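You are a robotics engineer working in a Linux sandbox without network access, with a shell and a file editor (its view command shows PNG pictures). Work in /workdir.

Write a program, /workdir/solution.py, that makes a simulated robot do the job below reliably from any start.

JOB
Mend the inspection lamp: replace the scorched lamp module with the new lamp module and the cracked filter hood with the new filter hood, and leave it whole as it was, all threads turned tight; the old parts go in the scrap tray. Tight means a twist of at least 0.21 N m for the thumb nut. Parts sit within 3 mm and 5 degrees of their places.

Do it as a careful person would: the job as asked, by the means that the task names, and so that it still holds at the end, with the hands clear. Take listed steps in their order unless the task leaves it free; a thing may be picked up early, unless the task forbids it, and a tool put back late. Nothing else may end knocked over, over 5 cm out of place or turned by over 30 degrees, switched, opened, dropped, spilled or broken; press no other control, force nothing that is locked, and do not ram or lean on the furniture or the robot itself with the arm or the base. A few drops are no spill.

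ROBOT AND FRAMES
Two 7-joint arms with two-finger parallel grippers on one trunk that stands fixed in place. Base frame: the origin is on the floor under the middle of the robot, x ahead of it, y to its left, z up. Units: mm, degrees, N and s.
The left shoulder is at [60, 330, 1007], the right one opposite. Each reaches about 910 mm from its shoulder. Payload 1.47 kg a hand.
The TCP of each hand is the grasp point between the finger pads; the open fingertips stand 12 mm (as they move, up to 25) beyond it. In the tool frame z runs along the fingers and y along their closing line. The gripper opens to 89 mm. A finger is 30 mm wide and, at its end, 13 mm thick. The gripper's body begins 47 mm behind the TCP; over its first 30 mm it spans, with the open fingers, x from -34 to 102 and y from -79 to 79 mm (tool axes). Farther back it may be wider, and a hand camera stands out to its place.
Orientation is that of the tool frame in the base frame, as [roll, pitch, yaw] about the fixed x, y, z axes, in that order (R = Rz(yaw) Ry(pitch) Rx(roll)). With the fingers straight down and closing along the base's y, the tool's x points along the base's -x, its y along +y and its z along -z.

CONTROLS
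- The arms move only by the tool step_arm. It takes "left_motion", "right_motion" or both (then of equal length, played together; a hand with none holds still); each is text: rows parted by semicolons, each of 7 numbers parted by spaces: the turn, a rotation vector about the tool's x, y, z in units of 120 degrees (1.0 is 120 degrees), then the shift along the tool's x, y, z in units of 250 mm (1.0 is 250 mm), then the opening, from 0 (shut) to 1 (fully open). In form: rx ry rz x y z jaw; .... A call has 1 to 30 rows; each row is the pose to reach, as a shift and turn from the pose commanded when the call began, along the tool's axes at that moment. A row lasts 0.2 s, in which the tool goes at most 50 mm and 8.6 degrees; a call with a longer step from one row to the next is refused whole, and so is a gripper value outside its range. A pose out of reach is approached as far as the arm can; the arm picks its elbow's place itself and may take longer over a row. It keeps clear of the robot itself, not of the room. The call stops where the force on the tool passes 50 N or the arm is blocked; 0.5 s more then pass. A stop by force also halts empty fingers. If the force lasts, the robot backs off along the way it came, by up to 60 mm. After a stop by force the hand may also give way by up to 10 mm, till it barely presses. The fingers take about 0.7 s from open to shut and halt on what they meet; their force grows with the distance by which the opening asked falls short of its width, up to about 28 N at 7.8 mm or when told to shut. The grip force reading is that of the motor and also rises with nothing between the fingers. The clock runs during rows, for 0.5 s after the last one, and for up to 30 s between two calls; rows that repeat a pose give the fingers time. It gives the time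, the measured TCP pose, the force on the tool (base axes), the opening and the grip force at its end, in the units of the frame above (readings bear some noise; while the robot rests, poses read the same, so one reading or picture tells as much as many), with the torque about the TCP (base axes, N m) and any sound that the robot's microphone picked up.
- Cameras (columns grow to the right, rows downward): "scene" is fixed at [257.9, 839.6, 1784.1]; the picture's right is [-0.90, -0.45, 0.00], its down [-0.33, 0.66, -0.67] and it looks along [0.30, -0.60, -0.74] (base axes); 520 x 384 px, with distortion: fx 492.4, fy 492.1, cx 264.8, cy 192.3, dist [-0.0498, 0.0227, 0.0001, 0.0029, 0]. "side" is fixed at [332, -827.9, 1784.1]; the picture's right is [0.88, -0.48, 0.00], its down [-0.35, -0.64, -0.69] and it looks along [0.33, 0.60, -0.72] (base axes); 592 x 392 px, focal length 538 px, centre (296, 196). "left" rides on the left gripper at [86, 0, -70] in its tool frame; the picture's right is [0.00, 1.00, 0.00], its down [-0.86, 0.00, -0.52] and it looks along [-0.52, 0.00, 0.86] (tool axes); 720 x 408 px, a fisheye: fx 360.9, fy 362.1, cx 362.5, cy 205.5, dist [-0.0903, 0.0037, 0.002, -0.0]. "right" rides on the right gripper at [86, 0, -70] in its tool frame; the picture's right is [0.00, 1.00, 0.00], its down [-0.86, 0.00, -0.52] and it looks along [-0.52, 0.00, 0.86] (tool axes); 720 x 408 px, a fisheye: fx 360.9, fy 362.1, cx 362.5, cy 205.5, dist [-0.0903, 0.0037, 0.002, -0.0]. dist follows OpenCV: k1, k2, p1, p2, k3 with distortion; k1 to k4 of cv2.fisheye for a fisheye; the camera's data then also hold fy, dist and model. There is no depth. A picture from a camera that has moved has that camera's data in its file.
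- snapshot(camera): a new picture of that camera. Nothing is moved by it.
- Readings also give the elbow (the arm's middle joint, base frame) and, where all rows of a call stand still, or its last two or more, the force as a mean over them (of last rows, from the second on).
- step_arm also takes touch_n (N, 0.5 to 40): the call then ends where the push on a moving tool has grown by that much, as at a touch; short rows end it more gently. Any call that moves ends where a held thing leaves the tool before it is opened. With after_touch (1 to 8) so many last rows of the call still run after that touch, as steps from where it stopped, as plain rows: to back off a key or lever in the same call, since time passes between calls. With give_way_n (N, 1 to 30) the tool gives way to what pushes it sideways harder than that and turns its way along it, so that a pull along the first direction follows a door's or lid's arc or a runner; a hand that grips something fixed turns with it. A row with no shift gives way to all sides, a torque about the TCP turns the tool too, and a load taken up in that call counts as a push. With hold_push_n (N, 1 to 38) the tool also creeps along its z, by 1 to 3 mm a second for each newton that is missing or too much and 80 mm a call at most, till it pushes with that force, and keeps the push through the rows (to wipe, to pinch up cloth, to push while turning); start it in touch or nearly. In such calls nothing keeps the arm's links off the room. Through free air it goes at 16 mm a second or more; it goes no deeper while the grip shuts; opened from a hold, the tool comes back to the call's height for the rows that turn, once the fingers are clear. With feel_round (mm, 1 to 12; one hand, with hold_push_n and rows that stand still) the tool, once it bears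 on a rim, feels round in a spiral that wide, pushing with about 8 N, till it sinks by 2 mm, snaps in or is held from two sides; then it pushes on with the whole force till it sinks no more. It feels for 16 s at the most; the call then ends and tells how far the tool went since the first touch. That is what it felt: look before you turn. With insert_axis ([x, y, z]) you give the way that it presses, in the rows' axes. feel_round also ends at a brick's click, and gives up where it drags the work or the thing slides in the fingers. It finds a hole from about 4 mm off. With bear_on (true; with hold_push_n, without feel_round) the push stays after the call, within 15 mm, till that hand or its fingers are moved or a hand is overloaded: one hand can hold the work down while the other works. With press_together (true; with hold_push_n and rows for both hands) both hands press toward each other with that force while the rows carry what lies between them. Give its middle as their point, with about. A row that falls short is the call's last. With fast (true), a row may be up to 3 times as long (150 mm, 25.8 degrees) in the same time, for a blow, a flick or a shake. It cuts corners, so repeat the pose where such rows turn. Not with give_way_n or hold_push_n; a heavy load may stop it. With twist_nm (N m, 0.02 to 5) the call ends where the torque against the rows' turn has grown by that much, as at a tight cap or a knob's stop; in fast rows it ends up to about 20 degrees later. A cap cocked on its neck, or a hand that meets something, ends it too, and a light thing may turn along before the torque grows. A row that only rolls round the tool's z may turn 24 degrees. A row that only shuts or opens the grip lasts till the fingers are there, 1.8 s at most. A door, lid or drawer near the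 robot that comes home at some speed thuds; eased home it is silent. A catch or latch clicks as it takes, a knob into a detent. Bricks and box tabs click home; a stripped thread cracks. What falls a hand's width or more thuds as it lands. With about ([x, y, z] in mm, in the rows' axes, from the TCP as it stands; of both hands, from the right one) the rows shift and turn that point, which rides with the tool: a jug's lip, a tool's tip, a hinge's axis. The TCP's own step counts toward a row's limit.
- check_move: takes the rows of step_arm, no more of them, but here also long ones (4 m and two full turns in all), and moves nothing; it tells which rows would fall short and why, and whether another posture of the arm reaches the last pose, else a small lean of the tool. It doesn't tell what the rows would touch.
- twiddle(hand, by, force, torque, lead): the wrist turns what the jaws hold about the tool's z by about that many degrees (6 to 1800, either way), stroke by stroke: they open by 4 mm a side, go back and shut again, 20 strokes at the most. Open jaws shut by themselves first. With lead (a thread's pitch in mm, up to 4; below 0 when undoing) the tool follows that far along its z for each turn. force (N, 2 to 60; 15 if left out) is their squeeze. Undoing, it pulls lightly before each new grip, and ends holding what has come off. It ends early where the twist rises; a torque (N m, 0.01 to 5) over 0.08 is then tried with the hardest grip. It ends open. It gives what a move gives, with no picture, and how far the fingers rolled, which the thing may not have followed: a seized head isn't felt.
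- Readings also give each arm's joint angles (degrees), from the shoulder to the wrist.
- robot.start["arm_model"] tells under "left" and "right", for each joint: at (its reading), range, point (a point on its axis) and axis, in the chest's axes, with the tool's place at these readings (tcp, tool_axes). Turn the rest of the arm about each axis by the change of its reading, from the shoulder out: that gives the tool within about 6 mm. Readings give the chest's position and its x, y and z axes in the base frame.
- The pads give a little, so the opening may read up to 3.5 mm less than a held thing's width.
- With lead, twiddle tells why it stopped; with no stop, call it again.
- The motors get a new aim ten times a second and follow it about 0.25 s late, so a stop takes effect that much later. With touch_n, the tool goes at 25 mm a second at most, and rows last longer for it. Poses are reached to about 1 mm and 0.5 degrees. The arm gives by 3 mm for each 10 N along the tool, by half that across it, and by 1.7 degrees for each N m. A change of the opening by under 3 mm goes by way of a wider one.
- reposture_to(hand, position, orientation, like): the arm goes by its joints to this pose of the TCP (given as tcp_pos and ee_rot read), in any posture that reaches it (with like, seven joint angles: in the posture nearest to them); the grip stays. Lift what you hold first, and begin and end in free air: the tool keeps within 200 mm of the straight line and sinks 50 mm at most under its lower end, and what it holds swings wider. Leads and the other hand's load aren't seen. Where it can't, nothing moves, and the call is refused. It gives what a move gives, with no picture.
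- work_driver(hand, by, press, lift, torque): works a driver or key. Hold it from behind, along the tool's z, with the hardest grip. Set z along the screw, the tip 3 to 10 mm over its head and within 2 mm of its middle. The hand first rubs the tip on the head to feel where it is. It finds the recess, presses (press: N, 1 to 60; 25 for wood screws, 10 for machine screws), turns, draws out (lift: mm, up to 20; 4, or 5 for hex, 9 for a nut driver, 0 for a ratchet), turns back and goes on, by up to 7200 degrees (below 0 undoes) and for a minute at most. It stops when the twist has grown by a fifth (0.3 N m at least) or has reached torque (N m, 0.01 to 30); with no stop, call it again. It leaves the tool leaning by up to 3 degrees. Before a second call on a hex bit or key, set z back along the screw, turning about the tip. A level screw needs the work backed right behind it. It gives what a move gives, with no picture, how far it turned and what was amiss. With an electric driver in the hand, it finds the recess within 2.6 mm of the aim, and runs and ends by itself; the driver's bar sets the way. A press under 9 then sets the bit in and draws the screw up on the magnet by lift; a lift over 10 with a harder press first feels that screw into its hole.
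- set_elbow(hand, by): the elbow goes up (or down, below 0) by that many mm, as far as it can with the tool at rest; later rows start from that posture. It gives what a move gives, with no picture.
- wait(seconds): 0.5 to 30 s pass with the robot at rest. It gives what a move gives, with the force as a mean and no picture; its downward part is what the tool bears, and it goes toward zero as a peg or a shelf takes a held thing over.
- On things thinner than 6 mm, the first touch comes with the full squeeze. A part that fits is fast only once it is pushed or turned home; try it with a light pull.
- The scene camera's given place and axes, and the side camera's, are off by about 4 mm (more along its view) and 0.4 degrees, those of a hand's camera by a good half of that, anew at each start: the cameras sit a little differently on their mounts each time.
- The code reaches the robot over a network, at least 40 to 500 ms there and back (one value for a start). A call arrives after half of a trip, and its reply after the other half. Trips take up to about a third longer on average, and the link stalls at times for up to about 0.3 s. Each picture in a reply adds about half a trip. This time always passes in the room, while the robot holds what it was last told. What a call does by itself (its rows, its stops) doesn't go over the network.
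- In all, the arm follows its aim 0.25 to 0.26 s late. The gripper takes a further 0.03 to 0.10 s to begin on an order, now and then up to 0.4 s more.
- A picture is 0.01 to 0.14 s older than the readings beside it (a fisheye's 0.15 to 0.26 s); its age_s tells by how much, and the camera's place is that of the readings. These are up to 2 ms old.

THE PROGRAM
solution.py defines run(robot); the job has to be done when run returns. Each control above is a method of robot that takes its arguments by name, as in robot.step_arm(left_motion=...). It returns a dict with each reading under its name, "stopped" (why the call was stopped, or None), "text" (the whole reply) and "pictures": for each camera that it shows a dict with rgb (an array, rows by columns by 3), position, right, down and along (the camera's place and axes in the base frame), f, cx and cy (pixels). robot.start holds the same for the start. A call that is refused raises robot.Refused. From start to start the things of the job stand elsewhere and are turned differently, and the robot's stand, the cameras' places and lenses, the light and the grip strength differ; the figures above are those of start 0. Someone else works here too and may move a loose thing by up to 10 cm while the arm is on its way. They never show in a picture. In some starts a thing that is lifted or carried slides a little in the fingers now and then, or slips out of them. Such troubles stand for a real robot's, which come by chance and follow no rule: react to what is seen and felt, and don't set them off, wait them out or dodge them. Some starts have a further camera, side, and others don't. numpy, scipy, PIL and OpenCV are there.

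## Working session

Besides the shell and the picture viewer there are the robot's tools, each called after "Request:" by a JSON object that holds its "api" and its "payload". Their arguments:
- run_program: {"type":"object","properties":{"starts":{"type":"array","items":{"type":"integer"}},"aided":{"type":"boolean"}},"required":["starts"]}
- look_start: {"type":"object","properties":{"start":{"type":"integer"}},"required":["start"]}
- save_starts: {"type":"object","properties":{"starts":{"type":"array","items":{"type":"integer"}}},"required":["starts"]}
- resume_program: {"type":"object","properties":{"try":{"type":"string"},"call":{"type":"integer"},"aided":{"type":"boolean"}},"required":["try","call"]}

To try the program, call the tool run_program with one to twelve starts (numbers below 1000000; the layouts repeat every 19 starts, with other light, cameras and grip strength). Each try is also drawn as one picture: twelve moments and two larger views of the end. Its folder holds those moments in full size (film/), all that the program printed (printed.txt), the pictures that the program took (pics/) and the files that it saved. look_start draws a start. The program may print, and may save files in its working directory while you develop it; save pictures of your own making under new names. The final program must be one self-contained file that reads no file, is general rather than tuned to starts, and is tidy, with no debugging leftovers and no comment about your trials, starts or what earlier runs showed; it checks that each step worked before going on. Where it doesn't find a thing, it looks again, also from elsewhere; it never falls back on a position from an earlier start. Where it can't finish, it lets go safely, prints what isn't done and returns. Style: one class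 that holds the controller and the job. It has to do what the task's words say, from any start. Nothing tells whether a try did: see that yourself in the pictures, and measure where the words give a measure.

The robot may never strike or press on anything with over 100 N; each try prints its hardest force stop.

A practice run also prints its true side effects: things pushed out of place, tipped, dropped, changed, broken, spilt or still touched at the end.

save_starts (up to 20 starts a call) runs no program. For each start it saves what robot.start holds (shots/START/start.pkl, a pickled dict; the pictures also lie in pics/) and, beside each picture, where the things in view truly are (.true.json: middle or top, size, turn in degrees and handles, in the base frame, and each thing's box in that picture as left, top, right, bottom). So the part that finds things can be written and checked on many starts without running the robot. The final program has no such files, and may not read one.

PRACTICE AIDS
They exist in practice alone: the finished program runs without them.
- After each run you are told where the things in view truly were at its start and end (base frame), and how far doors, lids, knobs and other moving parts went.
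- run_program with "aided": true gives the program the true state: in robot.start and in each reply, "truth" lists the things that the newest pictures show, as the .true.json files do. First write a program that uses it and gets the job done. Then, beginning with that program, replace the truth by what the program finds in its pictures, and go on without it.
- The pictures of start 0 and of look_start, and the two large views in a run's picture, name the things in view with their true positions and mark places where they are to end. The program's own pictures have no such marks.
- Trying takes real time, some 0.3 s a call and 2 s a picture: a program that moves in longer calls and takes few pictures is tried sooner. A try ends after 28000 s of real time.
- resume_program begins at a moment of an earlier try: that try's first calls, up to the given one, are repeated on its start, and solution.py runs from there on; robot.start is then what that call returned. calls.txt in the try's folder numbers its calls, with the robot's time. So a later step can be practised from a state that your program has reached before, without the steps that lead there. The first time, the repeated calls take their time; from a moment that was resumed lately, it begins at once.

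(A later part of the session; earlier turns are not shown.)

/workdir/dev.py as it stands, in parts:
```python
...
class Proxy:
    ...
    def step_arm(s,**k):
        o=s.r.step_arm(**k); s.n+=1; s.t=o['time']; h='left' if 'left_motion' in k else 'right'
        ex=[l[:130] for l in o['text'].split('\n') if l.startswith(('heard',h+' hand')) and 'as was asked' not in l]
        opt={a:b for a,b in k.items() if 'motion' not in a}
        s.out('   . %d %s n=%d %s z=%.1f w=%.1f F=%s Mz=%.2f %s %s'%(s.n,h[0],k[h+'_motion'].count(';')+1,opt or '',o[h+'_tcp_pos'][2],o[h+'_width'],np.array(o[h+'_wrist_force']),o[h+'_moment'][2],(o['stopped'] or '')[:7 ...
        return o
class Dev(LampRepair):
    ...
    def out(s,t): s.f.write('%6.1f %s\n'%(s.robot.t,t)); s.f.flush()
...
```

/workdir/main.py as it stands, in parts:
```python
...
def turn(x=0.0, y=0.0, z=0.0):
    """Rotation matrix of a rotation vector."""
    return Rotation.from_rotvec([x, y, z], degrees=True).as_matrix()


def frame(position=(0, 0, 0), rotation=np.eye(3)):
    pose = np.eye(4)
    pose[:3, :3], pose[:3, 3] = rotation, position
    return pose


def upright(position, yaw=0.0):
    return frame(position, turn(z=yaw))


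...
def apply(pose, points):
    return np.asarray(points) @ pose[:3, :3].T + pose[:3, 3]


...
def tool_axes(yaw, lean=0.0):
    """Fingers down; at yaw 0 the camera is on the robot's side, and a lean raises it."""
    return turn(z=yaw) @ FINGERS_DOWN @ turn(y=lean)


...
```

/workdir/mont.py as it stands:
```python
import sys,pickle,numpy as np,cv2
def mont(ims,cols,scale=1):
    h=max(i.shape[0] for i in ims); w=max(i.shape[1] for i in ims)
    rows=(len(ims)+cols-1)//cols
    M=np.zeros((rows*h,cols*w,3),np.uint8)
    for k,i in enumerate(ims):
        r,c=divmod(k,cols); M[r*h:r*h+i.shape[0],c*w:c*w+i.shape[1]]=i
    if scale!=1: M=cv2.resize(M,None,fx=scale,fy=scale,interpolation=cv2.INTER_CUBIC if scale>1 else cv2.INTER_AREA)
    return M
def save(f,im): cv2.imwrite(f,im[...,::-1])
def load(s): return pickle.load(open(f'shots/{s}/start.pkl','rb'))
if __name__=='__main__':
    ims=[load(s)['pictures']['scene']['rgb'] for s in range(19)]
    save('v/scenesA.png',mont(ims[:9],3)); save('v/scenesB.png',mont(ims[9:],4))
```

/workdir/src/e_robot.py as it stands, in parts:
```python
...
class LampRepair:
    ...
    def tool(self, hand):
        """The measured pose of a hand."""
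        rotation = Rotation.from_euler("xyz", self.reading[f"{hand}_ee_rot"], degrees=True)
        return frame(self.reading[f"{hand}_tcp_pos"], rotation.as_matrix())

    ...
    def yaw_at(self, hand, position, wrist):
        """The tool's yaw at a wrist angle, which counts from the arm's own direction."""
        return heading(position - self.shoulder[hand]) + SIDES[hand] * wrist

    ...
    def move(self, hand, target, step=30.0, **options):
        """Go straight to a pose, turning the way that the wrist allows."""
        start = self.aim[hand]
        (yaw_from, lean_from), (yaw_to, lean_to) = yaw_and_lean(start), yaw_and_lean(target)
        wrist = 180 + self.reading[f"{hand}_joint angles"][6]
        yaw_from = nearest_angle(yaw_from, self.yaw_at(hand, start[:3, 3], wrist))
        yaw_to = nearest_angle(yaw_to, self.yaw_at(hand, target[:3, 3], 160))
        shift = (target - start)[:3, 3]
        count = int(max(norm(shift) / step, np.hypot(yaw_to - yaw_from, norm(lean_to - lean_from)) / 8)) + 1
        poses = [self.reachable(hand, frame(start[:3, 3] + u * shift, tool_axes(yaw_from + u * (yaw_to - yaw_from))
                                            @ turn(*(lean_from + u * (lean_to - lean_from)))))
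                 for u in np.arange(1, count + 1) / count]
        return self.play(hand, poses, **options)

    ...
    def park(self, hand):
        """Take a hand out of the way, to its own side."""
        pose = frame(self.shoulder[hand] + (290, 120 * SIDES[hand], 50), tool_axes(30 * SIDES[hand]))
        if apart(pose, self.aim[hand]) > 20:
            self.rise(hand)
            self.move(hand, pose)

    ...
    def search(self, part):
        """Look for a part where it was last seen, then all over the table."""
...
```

```bash
cd /workdir && grep -n -B1 -A12 "short by" runs/021_start3/calls.txt | head -30; head -5 runs/021_start3/calls.txt | cut -c1-300; grep -n -B14 -A22 "<close_on False" runs/021_start3/trace.txt | grep -v '   \. ' | cut -c1-200
```

```text
1 3.2 s step_arm
2 4.2 s step_arm
3 5.3 s wait
4 5.4 s snapshot
5 7.2 s step_arm
183- 331.2 <track True cracked hood at [530.5  14.  798.2] err [-0.5 -0.  -0.8] tilt 0 dyaw 0.3 17 11] [0.17 11] [0.97 63] [0.98 64] [0.79 60]
185- 335.0 <track True cracked hood at [530.5  13.9 798.2] err [-0.5 -0.1 -0.8] tilt 0 dyaw 0.3 17 11] [0.97 63] [0.98 64] [0.79 60] [0.76 58]
187- 339.2 <track False cracked hood at [530.5  13.9 798.2] err [-0.5 -0.1 -0.8] tilt 0 dyaw 0.3 97 63] [0.98 64] [0.79 60] [0.76 58] [0.59 38]
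189- 340.9 >search cracked hood
193- 353.3 <track True lamp at [531.   14.1 781.7] err [ 1.   0.1 -0.3] tilt 0 dyaw 0.4 98 64] [0.79 60] [0.76 58] [0.59 38] [0.93 226]
194- 353.3 <identify True cracked hood at [531.1  14.1 797.6] err [ 0.1  0.1 -1.4] tilt 0 dyaw 0.2 226] [0.60 75] [1.00 152] [0.95 145] [0.71 108]
195- 353.3 <search None cracked hood at [531.1  14.1 797.6] err [ 0.1  0.1 -1.4] tilt 0 dyaw 0.2 
196: 353.3 <close_on False cracked hood at [531.1  14.1 797.6] err [ 0.1  0.1 -1.4] tilt 0 dyaw 0.2 
197- 353.3 <fetch False cracked hood at [531.1  14.1 797.6] err [ 0.1  0.1 -1.4] tilt 0 dyaw 0.2 
198- 353.3 >fetch cracked hood
199- 353.3  plan ('right', -90, (0, 0, 3.0)) 0.0s
200- 353.3 >close_on cracked hood
203- 363.0 <track True cracked hood at [530.2  13.8 797.7] err [-0.8 -0.2 -1.3] tilt 0 dyaw 0.2 75] [1.00 152] [0.95 145] [0.71 108] [0.74 56]
205- 366.9 <track True cracked hood at [530.3  13.9 797.7] err [-0.7 -0.1 -1.3] tilt 0 dyaw 0.4 152] [0.95 145] [0.71 108] [0.74 56] [0.64 49]
207- 370.9 <track False cracked hood at [530.3  13.9 797.7] err [-0.7 -0.1 -1.3] tilt 0 dyaw 0.4  145] [0.71 108] [0.74 56] [0.64 49] [0.60 37]
209- 373.4 >search cracked hood
213- 387.1 <track True lamp at [531.1  14.1 781.7] err [ 1.1  0.1 -0.3] tilt 0 dyaw 0.4 1 108] [0.74 56] [0.64 49] [0.60 37] [0.94 229]
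214- 387.1 <identify True cracked hood at [531.   14.1 797.8] err [ 0.   0.1 -1.2] tilt 0 dyaw 0.3 52] [0.97 148] [0.97 148] [0.97 148] [0.97 148]
215- 387.1 <search None cracked hood at [531.   14.1 797.8] err [ 0.   0.1 -1.2] tilt 0 dyaw 0.3 
216: 387.1 <close_on False cracked hood at [531.   14.1 797.8] err [ 0.   0.1 -1.2] tilt 0 dyaw 0.3 
217- 387.1 <fetch False cracked hood at [531.   14.1 797.8] err [ 0.   0.1 -1.2] tilt 0 dyaw 0.3 
218- 387.1 >fetch cracked hood
219- 387.1  plan ('right', -90, (0, 0, 3.0)) 0.0s
220- 387.1 >close_on cracked hood
223- 397.6 <track True cracked hood at [530.5  13.7 797.8] err [-0.5 -0.3 -1.2] tilt 0 dyaw 0.3 48] [0.97 148] [0.97 148] [0.97 148] [0.80 61]
225- 401.6 <track True cracked hood at [530.5  13.9 797.8] err [-0.5 -0.1 -1.2] tilt 0 dyaw 0.4 148] [0.97 148] [0.97 148] [0.80 61] [0.67 51]
227- 405.7 <track True cracked hood at [530.8  13.7 797.8] err [-0.2 -0.3 -1.2] tilt 0 dyaw 0.2  148] [0.97 148] [0.80 61] [0.67 51] [0.63 39]
230- 408.3 <close_on True cracked hood at [530.8  13.7 797.8] err [-0.2 -0.3 -1.2] tilt 0 dyaw 0.2 
231- 408.3 >take cracked hood
234- 414.0 <still_held True cracked hood at [530.6  15.1 876.9] err [-0.4  0.1 -0.1] tilt 0 dyaw 0.3 hold [ 0.3 -0.1 24.8] 87 54] [0.85 53] [0.84 52] [0.55 42] [0.41 31]
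235- 414.0 <take True cracked hood at [530.6  15.1 876.9] err [-0.4  0.1 -0.1] tilt 0 dyaw 0.3 hold [ 0.3 -0.1 24.8] 
236- 414.0 <fetch True cracked hood at [530.6  15.1 876.9] err [-0.4  0.1 -0.1] tilt 0 dyaw 0.3 hold [ 0.3 -0.1 24.8] 
237- 414.0 >lay_in_tray cracked hood
238- 414.0 >measure scrap tray
```

```bash
cd /workdir && cat > kin.py <<'E'
import pickle,numpy as np
from scipy.optimize import least_squares
from main import *
d=pickle.load(open('/workdir/shots/3/start.pkl','rb'))
def fk(h,q):
    m=d['arm_model'][h]; T=np.eye(4); pts=[]
    for p,a,q0,qq in zip(m['point'],m['axis'],m['at'],q):
        p=np.array(p); a=np.array(a)/norm(a); pts.append(apply(T,p)+[0,0,1007])
        T=T@frame(p,turn(*(a*(qq-q0))))@frame(-p)
    return frame([0,0,1007])@T@frame(m['tcp'],np.array(m['tool_axes']).T),pts
def ik(h,pos,q0,fix):
    lo,hi=np.array(d['arm_model'][h]['range']).T
    free=[k for k in range(6) if k not in fix]
    def full(x):
        q=np.array(q0,float); q[free]=x
        for k,v in fix.items(): q[k]=v
        return q
    def r(x):
        T,_=fk(h,full(x)); return np.r_[T[:3,3]-pos,300*T[:2,2]]
    s=least_squares(r,np.array(q0,float)[free],bounds=(lo[free],hi[free])); return full(s.x),norm(s.fun)
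if __name__=='__main__':
    np.set_printoptions(suppress=True,precision=0,linewidth=200)
    for pos in [(530,-83,890),(530,-83,845),(580,-135,890),(580,-135,812),(480,-135,812),(480,-37,845),(480,-85,812),(680,-85,812),(432,0,775)]:
        print(pos)
        for q1 in (120,150,165,175):
            q,e=ik('left',pos,[q1,-60,-40,100,-20,70,0],{0:q1}); print('   ',q,round(e,1),fk('left',q)[1][3])
E
python3 kin.py
```

```text
(530, -83, 890)
    [120.  54. -89. 115.  59.  62.   0.] 118.9 [ -13.   98. 1179.]
    [150. -62. -91. 108. -65.  70.   0.] 92.4 [ 311.  414. 1143.]
    [165. -69. -91.  91. -70.  84.   0.] 37.6 [ 339.  350. 1109.]
    [175. -72. -91.  79. -72.  92.   0.] 3.7 [ 342.  302. 1097.]
(530, -83, 845)
    [120.  69. -89. 117.  74.  67.   0.] 123.7 [ -31.   67. 1111.]
    [150. -73. -91. 109. -76.  73.   0.] 94.5 [ 329.  425. 1092.]
    [165. -77. -91.  93. -77.  84.   0.] 36.2 [ 349.  353. 1074.]
    [175. -78. -91.  80. -78.  91.   0.] 0.6 [ 350.  303. 1067.]
(580, -135, 890)
    [120.  61. -89. 112.  66.  60.   0.] 171.6 [ -23.   81. 1148.]
    [150. -67. -91. 106. -71.  67.   0.] 147.2 [ 320.  419. 1122.]
    [165. -73. -91.  89. -74.  79.   0.] 90.6 [ 344.  352. 1094.]
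    [175. -75. -91.  77. -76.  86.   0.] 56.4 [ 346.  302. 1084.]
(580, -135, 812)
    [120.  87. -90. 114.  91.  69.   0.] 175.7 [ -41.   50. 1024.]
    [150. -86. -90. 107. -89.  72.   0.] 148.9 [ 339.  431. 1029.]
    [165. -85. -90.  91. -87.  79.   0.] 88.5 [ 355.  355. 1034.]
    [175. -84. -90.  78. -86.  85.   0.] 52.2 [ 355.  303. 1035.]
(480, -135, 812)
    [120.  82. -90. 111.  84.  75.   0.] 99.3 [ -39.   53. 1050.]
    [150. -81. -90. 116. -85.  72.   0.] 123.2 [ 337.  429. 1051.]
    [165. -82. -90. 101. -84.  81.   0.] 62.1 [ 354.  354. 1048.]
    [175. -82. -90.  89. -83.  87.   0.] 23.5 [ 354.  303. 1046.]
(480, -37, 845)
    [120.  63. -89. 120.  68.  68.   0.] 75.6 [ -25.   78. 1140.]
    [150. -69. -91. 113. -71.  76.   0.] 46.4 [ 323.  421. 1112.]
    [165. -94. -74.  99. -92. 106.   0.] 0.0 [356. 357. 999.]
    [ 175. -115.  -54.  100. -114.  127.    0.] 0.0 [341. 312. 911.]
(480, -85, 812)
    [120.  79. -90. 116.  82.  75.   0.] 87.3 [ -38.   55. 1062.]
    [150. -79. -90. 115. -82.  75.   0.] 84.5 [ 335.  428. 1062.]
    [165. -81. -90.  99. -81.  85.   0.] 24.4 [ 353.  354. 1054.]
    [ 175. -103.  -70.   92. -103.  110.    0.] 0.0 [353. 306. 959.]
(680, -85, 812)
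    [120.  98. -91. 120. 102.  67.   0.] 245.3 [-40.  53. 966.]
    [150. -87. -90.  97. -90.  72.   0.] 151.6 [ 340.  431. 1023.]
    [165. -86. -90.  79. -88.  80.   0.] 94.6 [ 356.  355. 1028.]
    [175. -86. -90.  66. -87.  84.   0.] 62.8 [ 356.  303. 1029.]
(432, 0, 775)
    [120.  87. -90. 124.  88.  84.   0.] 38.8 [ -41.   50. 1023.]
    [150. -86. -90. 118. -87.  87.   0.] 11.6 [ 339.  431. 1028.]
    [ 165. -116.  -68.  110. -109.  121.    0.] 25.3 [335. 353. 896.]
    [ 175. -116.  -61.  101. -112.  127.    0.] 57.7 [337. 308. 901.]
```

```bash
cd /workdir && python3 - <<'E'
d=open('dev.py').read()
d=d.replace("""o[h+'_moment'][2],(o['stopped'] or '')[:70],ex or ''))""","""o[h+'_moment'][2],(o['stopped'] or '')[:70],ex or '')+' q=%s'%np.round(o[h+'_joint angles']).astype(int))""")
open('dev.py','w').write(d)
E
cat > solution.py <<'E'
import sys
sys.path.insert(0,'/workdir')
from dev import *
def run(robot):
    s=Dev(robot); s.lamp.pose=upright([530,15,740]); h='left'
    s.park('right')
    def tour(tag):
        for p in [(530,245,1070),(530,113,900),(430,-65,890),(445,-83,920),(530,-83,890),(580,-135,890),(580,-135,860),(480,-135,860),(680,-85,860),(520,349,800),(437,227,890),(480,-85,890),(350,450,1057),(580,-135,890)]:
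            T=frame(p,tool_axes(s.yaw_at(h,np.array(p),60)))
            ok=s.move(h,T); s.out('%s %s %s err %.0f q=%s elbow %s'%(tag,p,ok,norm(s.tool(h)[:3,3]-p),np.round(s.reading[h+'_joint angles']),np.round(s.reading[h+'_elbow'])))
    tour('A')
    p=[450,250,1000]; s.move(h,frame(p,tool_axes(30)))
    try:
        o=robot.reposture_to(hand=h,position=p,orientation=s.reading[h+'_ee_rot'],like=[-30,25,130,115,-20,75,-130]); s.reading.update(o); s.aim[h]=s.tool(h); s.out(o['text'])
    except robot.Refused as e: s.out('refused %s'%e)
    tour('B')
    o=robot.set_elbow(hand=h,by=-60); s.reading.update(o); s.out(o['text'])
    o=robot.check_move(left_motion='0 0 0 -1 0 0 1'); s.out(o['text']+str(list(o)))
E
```

```text
(no output)
```

Request:
{"api": "run_program", "payload": {"starts": [3], "aided": true}}

```text
start 3: the program ran to its end; ended at 79 s after 33 calls; force stops 0; side effects: none; picture: runs/022_start3/film.png
truly, at the start (base frame, mm): filter hood middle [521.0, 349.0, 751.0], turned 6.0 degrees; lamp module middle [432.0, 0.0, 751.0], turned -176.0 degrees; thumb nut middle [530.0, 113.0, 819.0], turned -90.0 degrees; thumb nut middle [530.0, -83.0, 819.0], turned -90.0 degrees; cracked filter hood middle [530.0, 15.0, 799.0], turned -90.0 degrees; tray top [552.0, -243.0, 744.0], turned -76.0 degrees; lamp housing middle [530.0, 15.0, 782.0], turned -90.0 degrees; scrap tray middle [552.0, -243.0, 752.0], turned -76.0 degrees; blue last forepart middle [496.0, 495.0, 751.0], turned -180.0 degrees
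truly, at the end (base frame, mm): filter hood middle [521.0, 349.0, 751.0], turned 6.0 degrees; lamp module middle [432.0, 0.0, 751.0], turned -176.0 degrees; thumb nut middle [530.0, 113.0, 819.0], turned -90.0 degrees; thumb nut middle [530.0, -83.0, 819.0], turned -90.0 degrees; cracked filter hood middle [530.0, 15.0, 799.0], turned -90.0 degrees; tray top [552.0, -243.0, 744.0], turned -76.0 degrees; scrap tray middle [552.0, -243.0, 752.0], turned -76.0 degrees; lamp housing middle [530.0, 15.0, 782.0], turned -90.0 degrees; lamp leaflet middle [907.0, 52.0, 873.0], turned -84.0 degrees
```

```bash
cd /workdir && grep -v '   \. ' runs/022_start3/trace.txt | cut -c1-330; grep 'out of' runs/022_start3/trace.txt | cut -c1-260
```

```text
   5.4 A (530, 245, 1070) True err 1 q=[  63.   -0.  -53.  100.   -0.   80. -120.] elbow [ 106.  324. 1300.]
   7.6 A (530, 113, 900) True err 1 q=[  66.   18.  -44.  112.   15.   57. -130.] elbow [ 143.  230. 1276.]
   9.6 A (430, -65, 890) True err 2 q=[  77.   21.  -33.  107.   13.   56. -129.] elbow [ 124.  199. 1266.]
  10.7 A (445, -83, 920) True err 1 q=[  76.   24.  -35.   98.   15.   63. -130.] elbow [ 124.  185. 1256.]
  12.2 A (530, -83, 890) True err 2 q=[  63.   39.  -31.   80.   21.   67. -132.] elbow [ 183.  147. 1208.]
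  13.4 A (580, -135, 890) True err 1 q=[  54.   58.  -28.   46.   24.   80. -128.] elbow [ 240.  128. 1123.]
  14.2 A (580, -135, 860) True err 3 q=[  54.   58.  -28.   50.   24.   76. -129.] elbow [ 240.  120. 1123.]
  15.8 A (480, -135, 860) True err 3 q=[  70.   40.  -30.   84.   21.   62. -132.] elbow [ 160.  130. 1202.]
  17.8 A (680, -85, 860) True err 34 q=[  43.   65.  -28.   36.   25.   82. -128.] elbow [ 287.  153. 1086.]
  21.4 A (520, 349, 800) True err 3 q=[  49.   22.  -52.  129.   28.   40. -140.] elbow [ 186.  251. 1267.]
  23.2 A (437, 227, 890) True err 3 q=[  69.  -15.  -53.  140.  -16.   50. -108.] elbow [  85.  387. 1296.]
  26.0 A (480, -85, 890) True err 2 q=[  74.   33.  -37.   92.   22.   63. -133.] elbow [ 143.  151. 1229.]
  30.7 A (350, 450, 1057) True err 3 q=[ 42. -51. -42. 129. -31.  93. -86.] elbow [ -66.  490. 1223.]
  35.9 A (580, -135, 890) True err 1 q=[  55.   59.  -33.   45.   28.   82. -130.] elbow [ 242.  121. 1119.]
  39.6 time: 43.7
left_tcp_pos: [449.8, 250.5, 1000.3]
left_ee_rot: [-179.5, 0.2, -149.9]
left_wrist_force: [0.4, -0.4, -0.2]
left_moment: [-0.01, -0.02, -0.01]
left_width: 88.6
left_grasp_force: 0.1
left_joint angles: [-76.9, 60.3, 117.6, 122.8, -50.7, 93.6, -95.0]
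left_elbow: [161.4, 558.7, 1173.0]
right_tcp_pos: [349.0, -448.4, 1057.1]
right_ee_rot: [-179.9, 0.1, 150.0]
right_wrist_force: [0.5, 1.0, -0.8]
right_moment: [0.0, -0.03, -0.03]
right_width: 88.9
right_grasp_force: 0.1
right_joint angles: [50.2, -56.5, -44.1, 128.8, -35.9, 96.9, -132.8]
right_elbow: [-53.0, -528.2, 1201.1]
chest position: [-0.2, 0.1, 1007.0]
chest axes: [[1.0, 0.0, 0.0], [0.0, 1.0, -0.0001], [0.0, 0.0001, 1.0]]
  45.1 B (530, 245, 1070) True err 1 q=[-62.  47. 107.  97. -45.  98. -86.] elbow [ 200.  490. 1217.]
  47.3 B (530, 113, 900) True err 2 q=[-42.  56.  88. 108. -57.  79. -82.] elbow [ 278.  454. 1171.]
  49.5 B (430, -65, 890) True err 3 q=[-15.  58.  86. 103. -58.  80. -84.] elbow [ 312.  345. 1158.]
  50.5 B (445, -83, 920) True err 0 q=[-10.  57.  85.  94. -56.  84. -87.] elbow [ 314.  324. 1162.]
  51.9 B (530, -83, 890) True err 4 q=[ -2.  63.  76.  77. -60.  84. -91.] elbow [ 329.  290. 1133.]
  53.1 B (580, -135, 890) True err 1 q=[  20.   70.   69.   42.  -61.   92. -103.] elbow [ 306.  186. 1089.]
  54.2 B (580, -135, 860) True err 1 q=[  18.   71.   68.   47.  -61.   88. -101.] elbow [ 314.  196. 1083.]
  55.7 B (480, -135, 860) True err 3 q=[  4.  64.  76.  79. -62.  82. -90.] elbow [ 325.  260. 1120.]
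  57.8 B (680, -85, 860) True err 35 q=[  19.   74.   64.   32.  -60.   91. -107.] elbow [ 318.  192. 1065.]
  61.4 B (520, 349, 800) True err 2 q=[-76.  55.  81. 125. -64.  64. -77.] elbow [ 170.  554. 1169.]
  63.4 B (437, 227, 890) True err 2 q=[-78.  52. 104. 135. -53.  72. -79.] elbow [ 157.  535. 1198.]
  66.2 B (480, -85, 890) True err 2 q=[ -6.  56.  75.  89. -54.  79. -90.] elbow [ 313.  305. 1162.]
  70.8 B (350, 450, 1057) True err 2 q=[-115.   69.  134.  126.  -44.  108.  -70.] elbow [ -18.  584. 1146.]
  76.6 B (580, -135, 890) True err 3 q=[  21.   68.   64.   43.  -56.   90. -104.] elbow [ 306.  189. 1094.]
  76.6 time: 78.3
left_tcp_pos: [579.3, -135.3, 887.8]
left_ee_rot: [180.0, -0.5, -161.9]
left_wrist_force: [-0.6, -1.0, 0.3]
left_moment: [0.12, -0.07, 0.02]
left_width: 88.6
left_grasp_force: 0.1
left_joint angles: [21.6, 89.4, 122.2, 42.6, -113.9, 111.7, -102.0]
left_elbow: [313.1, 182.2, 1035.6]
right_tcp_pos: [348.8, -448.5, 1057.0]
right_ee_rot: [-179.9, 0.1, 150.0]
right_wrist_force: [0.6, 1.1, -0.8]
right_moment: [0.0, -0.02, 0.02]
right_width: 88.9
right_grasp_force: 0.0
right_joint angles: [50.2, -56.4, -44.0, 128.9, -35.8, 96.9, -132.9]
right_elbow: [-53.0, -528.2, 1201.1]
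chest position: [-0.3, -0.1, 1007.0]
chest axes: [[1.0, 0.0002, 0.0001], [-0.0002, 1.0, 0.0002], [-0.0001, -0.0002, 1.0]]
  76.6 left hand would fall short: row 1 (row 1: the arm is stretched; short by 220.0 mm and 0.0 degrees; no clear posture reaches the last pose from here)['stopped', 'text', 'left hand would fall short', 'truth', 'pictures']
```

```bash
cd /workdir && cat > summ.py <<'E'
import sys,re,glob
# condensed view of a run's traces
run=sys.argv[1]; pat=re.compile(sys.argv[2] if len(sys.argv)>2 else 'False|<lower|<search|Traceback|Error')
for d in sorted(glob.glob(f'runs/{run}*')):
    print('==',d)
    for l in open(d+'/trace.txt'):
        if pat.search(l): print(re.sub(r'(\.\d\d)\d+',r'\1',l.rstrip())[:int(sys.argv[3]) if len(sys.argv)>3 else 130])
E
python3 summ.py 021 'False|<lower.*(new|thumb nut at \[[0-9. -]* 8)|<search' 125 | grep -v 'cracked'
```

```text
== runs/021_start0
 567.7 <lower -2.67 new module at [579.7  35.  747.7] err [  0.7   1.  -18.3] tilt 1 hold [-4.7  0.1 33.9]
 572.4 <fetch False new module at [579.2  34.4 750.4] err [ 0.2 -0.6 -0.6] tilt 0
 614.6 <lower 7.05 new module at [679.   14.2 795.4] err [ -2.   -1.8 -11.6] tilt 0 hold [-0.1  0.3 34.1]
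 670.0 <lower 0.30 new hood at [678.7  14.9 798.7] err [ -0.3  -3.1 -31.3] tilt 0 dyaw 0.1 hold [ 0.5  0.2 25.8]
 719.9 <lower 0.31 thumb nut at [679.  112.8 825.7] err [  1.   -1.2 -20.3] tilt 0 hold [ 1.  -0.3 28.3]
 895.6 <lower 0.79 thumb nut at [680.1 -83.1 826.2] err [  1.1   0.9 -19.8] tilt 0 hold [ 0.6  0.2 27. ]
== runs/021_start1
 472.5 <lower 5.14 new module at [ 579.7 -134.2  793.5] err [ -0.3  -0.2 -16.5] tilt 0 hold [-0.5  0.1 35.5]
 520.7 <lower 105.61 new hood at [486.5 -93.3 904. ] err [-0.5 -0.3 -0. ] tilt 0 dyaw -0.3 hold [ 0.5  0.6 26. ]
 524.5 <lower 113.30 new hood at [487.8 -92.4 911.7] err [-0.2 -0.4 -0.3] tilt 0 dyaw 0.2 hold [ 0.5  0.5 25.8]
 528.3 <lower 112.45 new hood at [492.1 -89.  910.8] err [ 2.1  1.  -9.2] tilt 1 dyaw 0.2 hold [-1.2 -1.6 35.2]
 532.0 <lower 120.37 new hood at [491.8 -88.7 918.8] err [ 1.8  1.3 -9.2] tilt 1 dyaw 0.2 hold [-1.3 -1.8 35.3]
 535.8 <lower 128.17 new hood at [491.9 -87.4 926.6] err [ 1.9  1.6 -9.4] tilt 1 dyaw -0.3 hold [-1.5 -1.7 35.4]
 537.6 <set_over_studs False new hood at [493.2 -86.  935.4] err [ 3.2  3.  -0.6] tilt 1 dyaw -0.3 hold [-1.5 -1.7 35.4]
 552.8 <lower -3.33 new hood at [479.6 125.2 747. ] err [  0.6   1.2 -24. ] tilt 0 dyaw -0.1 hold [ 0.7 -3.1 40.6]
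 607.5 <lower 0.72 new hood at [ 579.7 -134.7  799.1] err [ -0.3   0.3 -29.9] tilt 0 dyaw -0.0 hold [-0.1 -0.1 30.1]
 652.8 <lower -0.62 thumb nut at [579.7 -36.6 824.8] err [  0.7   0.4 -21.2] tilt 0 hold [-0.1  0.4 29.7]
 803.8 <lower 0.17 thumb nut at [ 580.  -232.5  825.6] err [  1.   -0.5 -21.4] tilt 1 hold [-0.6  0.5 28.4]
== runs/021_start10
 452.6 <lower 8.31 new module at [580.2  15.1 796.7] err [ -3.8  -1.9 -14.3] tilt 1 hold [-0.   0.9 35.1]
 468.8 <track False new hood at [568.8 230.5 750.4] err [-74.2 -27.5  -0.6] tilt 0 dyaw -1.3 11 17] [0.63 93] [0.96 73] [0.97
 476.6 <search None new hood at [643.3 258.6 750.4] err [ 0.3  0.6 -0.6] tilt 0 dyaw 0.0
 476.6 <close_on False new hood at [643.3 258.6 750.4] err [ 0.3  0.6 -0.6] tilt 0 dyaw 0.0
 476.6 <fetch False new hood at [643.3 258.6 750.4] err [ 0.3  0.6 -0.6] tilt 0 dyaw 0.0
 514.2 <lower 20.05 new hood at [581.4  16.2 818.4] err [ -0.6   2.2 -10.6] tilt 0 dyaw -0.2 hold [-0.7  0.5 24.7]
 521.6 <lower 10.62 new hood at [580.5  16.4 809. ] err [ -0.5  -1.6 -19. ] tilt 0 dyaw 0.2 hold [-0.9  0.5 24.6]
 562.8 <lower 0.33 thumb nut at [579.5 114.5 825.7] err [  1.5   2.5 -20.3] tilt 0 hold [-0.5  0.9 28.3]
 715.9 <lower 5.90 thumb nut at [583.6 -81.5 831.3] err [ -1.4   0.5 -15.7] tilt 1 hold [ 0.9  0.9 29.4]
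 723.0 <lower 6.27 thumb nut at [583.8 -81.5 831.7] err [ -0.2   1.5 -15.3] tilt 1 hold [ 0.9  0.7 29.3]
 730.4 <lower 0.51 thumb nut at [582.5 -81.6 825.9] err [  1.5   3.4 -20.1] tilt 1 hold [ 0.9  1.  29.2]
== runs/021_start18
 477.4 <lower 4.64 new module at [529.8 -83.9 793. ] err [  0.8   0.1 -16. ] tilt 0 hold [ 0.1  0.5 36.2]
 532.4 <lower 0.87 new hood at [529.8 -85.  799.3] err [ -0.2  -2.  -29.7] tilt 0 dyaw 0.1 hold [ 0.1  0.3 30.8]
 585.0 <lower 6.20 thumb nut at [530.3  13.7 831.6] err [  0.3   1.7 -15.4] tilt 0 hold [ 0.   0.2 28.4]
 591.8 <lower 8.21 thumb nut at [532.   12.4 833.6] err [  1.    0.4 -11.4] tilt 0 hold [-0.   0.4 28.6]
 599.8 <lower 0.75 thumb nut at [529.2  13.6 826.1] err [  0.2  -0.4 -19.9] tilt 0 hold [-0.   0.3 28.6]
 747.2 <lower 6.99 thumb nut at [ 530.8 -181.8  832.4] err [  0.8   0.2 -14.6] tilt 1 hold [ 0.5  0.4 28.5]
 754.3 <lower 6.77 thumb nut at [ 531.4 -182.9  832.2] err [  0.4  -0.9 -13.8] tilt 1 hold [ 0.4  0.3 28.4]
 761.3 <lower 7.14 thumb nut at [ 530.1 -181.2  832.5] err [  1.1  -1.2 -13.5] tilt 1 hold [ 0.5  0.4 28.6]
 768.3 <lower 8.08 thumb nut at [ 532.5 -181.4  833.5] err [  1.5  -0.4 -12.5] tilt 1 hold [ 0.4  0.1 28.4]
 775.6 <lower 6.02 thumb nut at [ 529.8 -182.4  831.4] err [  1.8  -1.4 -14.6] tilt 1 hold [ 0.4  0.1 28.4]
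 782.8 <lower 7.76 thumb nut at [ 531.1 -179.9  833.1] err [  1.1   0.1 -12.9] tilt 1 hold [ 0.4  0.4 28.9]
 790.8 <lower 0.75 thumb nut at [ 530.1 -183.2  826.1] err [  0.1  -0.2 -19.9] tilt 0 hold [ 0.4  0.1 28.4]
== runs/021_start3
 541.1 <lower 5.90 new module at [530.5  13.7 794.1] err [  0.5  -2.3 -13.9] tilt 0 hold [ 0.2 -0.5 35.5]
 593.1 <lower -0.00 new hood at [531.3  14.6 798.2] err [  1.3   0.6 -32.8] tilt 0 dyaw 0.2 hold [-1.2 -0.4 25.7]
 643.8 <lower 0.30 thumb nut at [531.2 111.4 825.5] err [  2.2  -2.6 -21.5] tilt 0 hold [-0.  -0.5 28.3]
 793.0 <lower 28.36 thumb nut at [534.5 -79.7 853.6] err [ 1.5  0.3 -0.4] tilt 0 hold [-0.2 -0.  28.7]
 796.8 <lower 27.26 thumb nut at [535.6 -79.1 852.5] err [ 1.6  0.9 -0.5] tilt 1 hold [-0.2  0.1 28.7]
 800.4 <lower 36.17 thumb nut at [536.  -79.  861.4] err [ 1.   0.  -0.6] tilt 1 hold [-0.3  0.2 28.4]
 804.5 <lower 26.38 thumb nut at [535.3 -79.  851.6] err [ 1.3  1.  -0.4] tilt 0 hold [-0.3  0.2 28.8]
 808.0 <lower 32.38 thumb nut at [534.9 -79.6 857.6] err [ 0.9  0.4 -1.4] tilt 0 hold [-0.3 -0.1 28.9]
 811.6 <lower 40.57 thumb nut at [536.4 -78.4 865.8] err [ 1.4  0.6 -1.2] tilt 0 hold [-0.3  0.2 29.1]
 815.8 <lower 45.65 thumb nut at [536.6 -78.  870.8] err [ 1.6  0.  -1.2] tilt 1 hold [-0.3  0.2 28.9]
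 818.0 <start_on_stud False thumb nut at [535.8 -77.5 878. ] err [0.8 0.5 6. ] tilt 1 hold [-0.3  0.2 28.9]
 825.0 <lower 103.23 thumb nut at [503.3 -94.5 851.4] err [ 1.3  0.5 -1.6] tilt 1 hold [-0.4  0.4 28.9]
 877.2 <lower 32.11 thumb nut at [533.1 -80.2 857.3] err [ 1.1  0.8 -0.7] tilt 0 hold [ 0.2  0.3 28.4]
 880.6 <lower 35.89 thumb nut at [534.5 -79.4 861.1] err [ 1.5  0.6 -0.9] tilt 0 hold [ 0.2  0.1 29.1]
 889.8 <lower 1.38 thumb nut at [531.1 -83.2 826.6] err [  0.1  -1.2 -19.4] tilt 0 hold [ 0.2  0.2 29. ]
== runs/021_start7
 554.4 <lower 1.09 new module at [580.   75.6 751.5] err [ -1.    0.6 -11.5] tilt 0 hold [ 0.1  1.  34.1]
 559.1 <fetch False new module at [580.2  76.  750.4] err [-0.8 -0.  -0.6] tilt 0
 614.2 <lower 7.50 new module at [680.  -84.9 795.9] err [ -1.   -0.9 -14.1] tilt 0 hold [-0.8  0.1 35.6]
 682.0 <lower 1.25 new hood at [678.7 -83.7 799.6] err [  0.7   0.3 -30.4] tilt 4 dyaw -0.0 hold [-6.   0.9 34.8]
 736.2 <lower 0.62 thumb nut at [678.3  14.  826. ] err [ -1.7  -0.  -20. ] tilt 0 hold [-0.6  0.9 29. ]
 919.0 <lower 6.15 thumb nut at [ 680.5 -182.   831.5] err [  1.5  -0.  -14.5] tilt 0 hold [ 0.3  0.1 29.3]
 927.8 <lower 5.70 thumb nut at [ 681.  -182.2  831.1] err [  0.   -0.2 -14.9] tilt 0 hold [ 0.2  0.2 29.2]
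 936.7 <lower 6.42 thumb nut at [ 680.6 -181.9  831.8] err [  1.6  -1.9 -15.2] tilt 0 hold [ 0.2  0.1 29. ]
 945.6 <lower 7.48 thumb nut at [ 683.1 -179.6  832.9] err [  2.1   0.4 -13.1] tilt 0 hold [ 0.2  0.2 29.3]
 954.4 <lower 4.71 thumb nut at [ 680.1 -182.6  830.1] err [  3.1  -0.6 -15.9] tilt 0 hold [ 0.2  0.5 29.3]
 963.5 <lower 7.59 thumb nut at [ 681.3 -179.1  833. ] err [  1.3  -0.1 -14. ] tilt 0 hold [ 0.2  0.2 29.3]
 973.2 <lower -0.03 thumb nut at [ 680.  -182.7  825.3] err [  1.   -0.7 -20.7] tilt 0 hold [ 0.2  0.2 29.3]
```

```bash
cd /workdir && sed -n '/>screw_down/,/<screw_down/p' runs/021_start10/trace.txt | grep -E "twist|screw" | cut -c1-150; grep -h -A0 "twist_nm': 0.28" runs/021_start*/trace.txt | cut -c1-170
```

```text
 563.8 >screw_down thumb nut
 573.8    . 376 l n=23 {'twist_nm': 0.12} z=842.2 w=28.4 F=[ 1.7 -2.8 -3.4] Mz=0.05  
 585.5    . 381 l n=23 {'twist_nm': 0.12} z=843.1 w=28.3 F=[-3.7 -2.  -0.5] Mz=0.00  
 597.0    . 386 l n=23 {'twist_nm': 0.12} z=841.2 w=28.0 F=[-3.8 -1.9 -0.3] Mz=0.02  
 608.5    . 391 l n=23 {'twist_nm': 0.12} z=842.4 w=27.9 F=[-6.1 -1.2  2.2] Mz=0.03  
 619.9    . 396 l n=23 {'twist_nm': 0.12} z=839.9 w=28.2 F=[-3.6 -2.1  1.4] Mz=0.01  
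 631.5    . 401 l n=23 {'twist_nm': 0.12} z=838.7 w=28.0 F=[-5.9 -2.2  1.9] Mz=-0.02  
 643.4    . 406 l n=23 {'twist_nm': 0.12} z=837.8 w=28.1 F=[-6.7 -1.3  3. ] Mz=0.04  
 655.4    . 411 l n=23 {'twist_nm': 0.12} z=837.9 w=28.0 F=[-5.  -2.5  4.4] Mz=0.01  
 662.9    . 416 l n=23 {'twist_nm': 0.12} z=837.5 w=27.7 F=[-0.7  0.  -0.1] Mz=-0.08 stopped in row 3 (left hand): the torque grew by the amount asked
 669.6    . 420 l n=20 {'twist_nm': 0.28} z=838.1 w=28.0 F=[-2.1 -1.1  0.2] Mz=-0.07 stopped in row 7 (left hand): the torque grew by the amount asked
 671.8 <screw_down None thumb nut at [579.5 114.6 818.4] err [  1.5   2.6 -27.6] tilt 0 
 731.4 >screw_down thumb nut
 741.4    . 472 l n=23 {'twist_nm': 0.12} z=844.0 w=28.3 F=[-3.6 -0.8  0.9] Mz=0.05  
 752.6    . 477 l n=23 {'twist_nm': 0.12} z=842.7 w=28.5 F=[-5.  -0.1  1.7] Mz=0.05  
 764.3    . 482 l n=23 {'twist_nm': 0.12} z=842.4 w=27.8 F=[-5.4  0.9  2.8] Mz=0.01  
 776.0    . 487 l n=23 {'twist_nm': 0.12} z=840.5 w=27.9 F=[-5.9 -0.5  1.7] Mz=0.00  
 787.8    . 492 l n=23 {'twist_nm': 0.12} z=840.1 w=27.8 F=[-6.5 -0.4  3.7] Mz=-0.02  
 799.5    . 497 l n=23 {'twist_nm': 0.12} z=838.3 w=28.0 F=[-4.4 -0.9  1.1] Mz=0.04  
 810.6    . 502 l n=23 {'twist_nm': 0.12} z=838.0 w=28.0 F=[-4.6  1.   2.1] Mz=0.03  
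 822.0    . 507 l n=23 {'twist_nm': 0.12} z=836.6 w=28.0 F=[-2.8 -2.6 -0.1] Mz=0.01  
 830.0    . 512 l n=23 {'twist_nm': 0.12} z=838.9 w=28.0 F=[-0.6 -0.3  1.4] Mz=-0.04 stopped in row 3 (left hand): the torque grew by the amount asked
 835.7    . 516 l n=20 {'twist_nm': 0.28} z=838.1 w=28.3 F=[-0.6 -1.8  1.4] Mz=-0.13 stopped in row 5 (left hand): the torque grew by the amount asked
 838.1 <screw_down None thumb nut at [583.5 -81.8 818.4] err [  2.5   3.2 -27.6] tilt 1 
 832.0    . 449 l n=20 {'twist_nm': 0.28} z=837.7 w=27.9 F=[-1.3  0.5  1.2] Mz=-0.09 stopped in row 5 (left hand): the torque grew by the amount asked; the 
--
1012.4    . 534 r n=20 {'twist_nm': 0.28} z=837.5 w=28.3 F=[ 0.3  0.6 -0.1] Mz=-0.06 stopped in row 7 (right hand): the torque grew by the amount asked; th 
--
 760.9    . 464 r n=20 {'twist_nm': 0.28} z=837.0 w=27.8 F=[-1.3 -0.3  0.8] Mz=-0.08 stopped in row 4 (right hand): the torque grew by the amount asked; th 
--
 908.2    . 547 r n=20 {'twist_nm': 0.28} z=837.7 w=28.2 F=[-0.9  1.1  0.2] Mz=-0.07 stopped in row 7 (right hand): the torque grew by the amount asked; th 
--
 669.6    . 420 l n=20 {'twist_nm': 0.28} z=838.1 w=28.0 F=[-2.1 -1.1  0.2] Mz=-0.07 stopped in row 7 (left hand): the torque grew by the amount asked; the 
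--
 835.7    . 516 l n=20 {'twist_nm': 0.28} z=838.1 w=28.3 F=[-0.6 -1.8  1.4] Mz=-0.13 stopped in row 5 (left hand): the torque grew by the amount asked; the 
--
 704.5    . 419 r n=20 {'twist_nm': 0.28} z=838.2 w=28.2 F=[-1.1  0.6 -0.7] Mz=0.04 stopped in row 4 (right hand): the torque grew by the amount asked; th 
--
 898.7    . 538 r n=20 {'twist_nm': 0.28} z=837.5 w=28.6 F=[-0.5  2.6 -0.9] Mz=-0.11 stopped in row 5 (right hand): the torque grew by the amount asked; th 
--
 748.0    . 444 r n=20 {'twist_nm': 0.28} z=837.4 w=27.7 F=[-1.1  2.   0.6] Mz=-0.01 stopped in row 6 (right hand): the torque grew by the amount asked; th 
--
 907.5    . 573 l n=20 {'twist_nm': 0.28} z=845.4 w=28.3 F=[-3.  -4.5 -0.7] Mz=0.02  
--
 858.6    . 437 l n=20 {'twist_nm': 0.28} z=837.5 w=27.9 F=[-0.6 -0.7 -0.2] Mz=-0.07 stopped in row 5 (left hand): the torque grew by the amount asked; the 
--
1093.0    . 558 r n=20 {'twist_nm': 0.28} z=837.4 w=28.4 F=[0.1 0.6 0.3] Mz=-0.04 stopped in row 6 (right hand): the torque grew by the amount asked; th 
```

```bash
cd /workdir && python3 - <<'E'
from mont import *
ims=[]
for s in (0,2,5,8,13,16):
    p=load(s)['pictures']; ims.append(p['scene']['rgb']); 
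    if 'side' in p: ims.append(p['side']['rgb'])
save('v/sides.png',mont(ims[:9],3,0.8))
E
```

```text
(no output)
```

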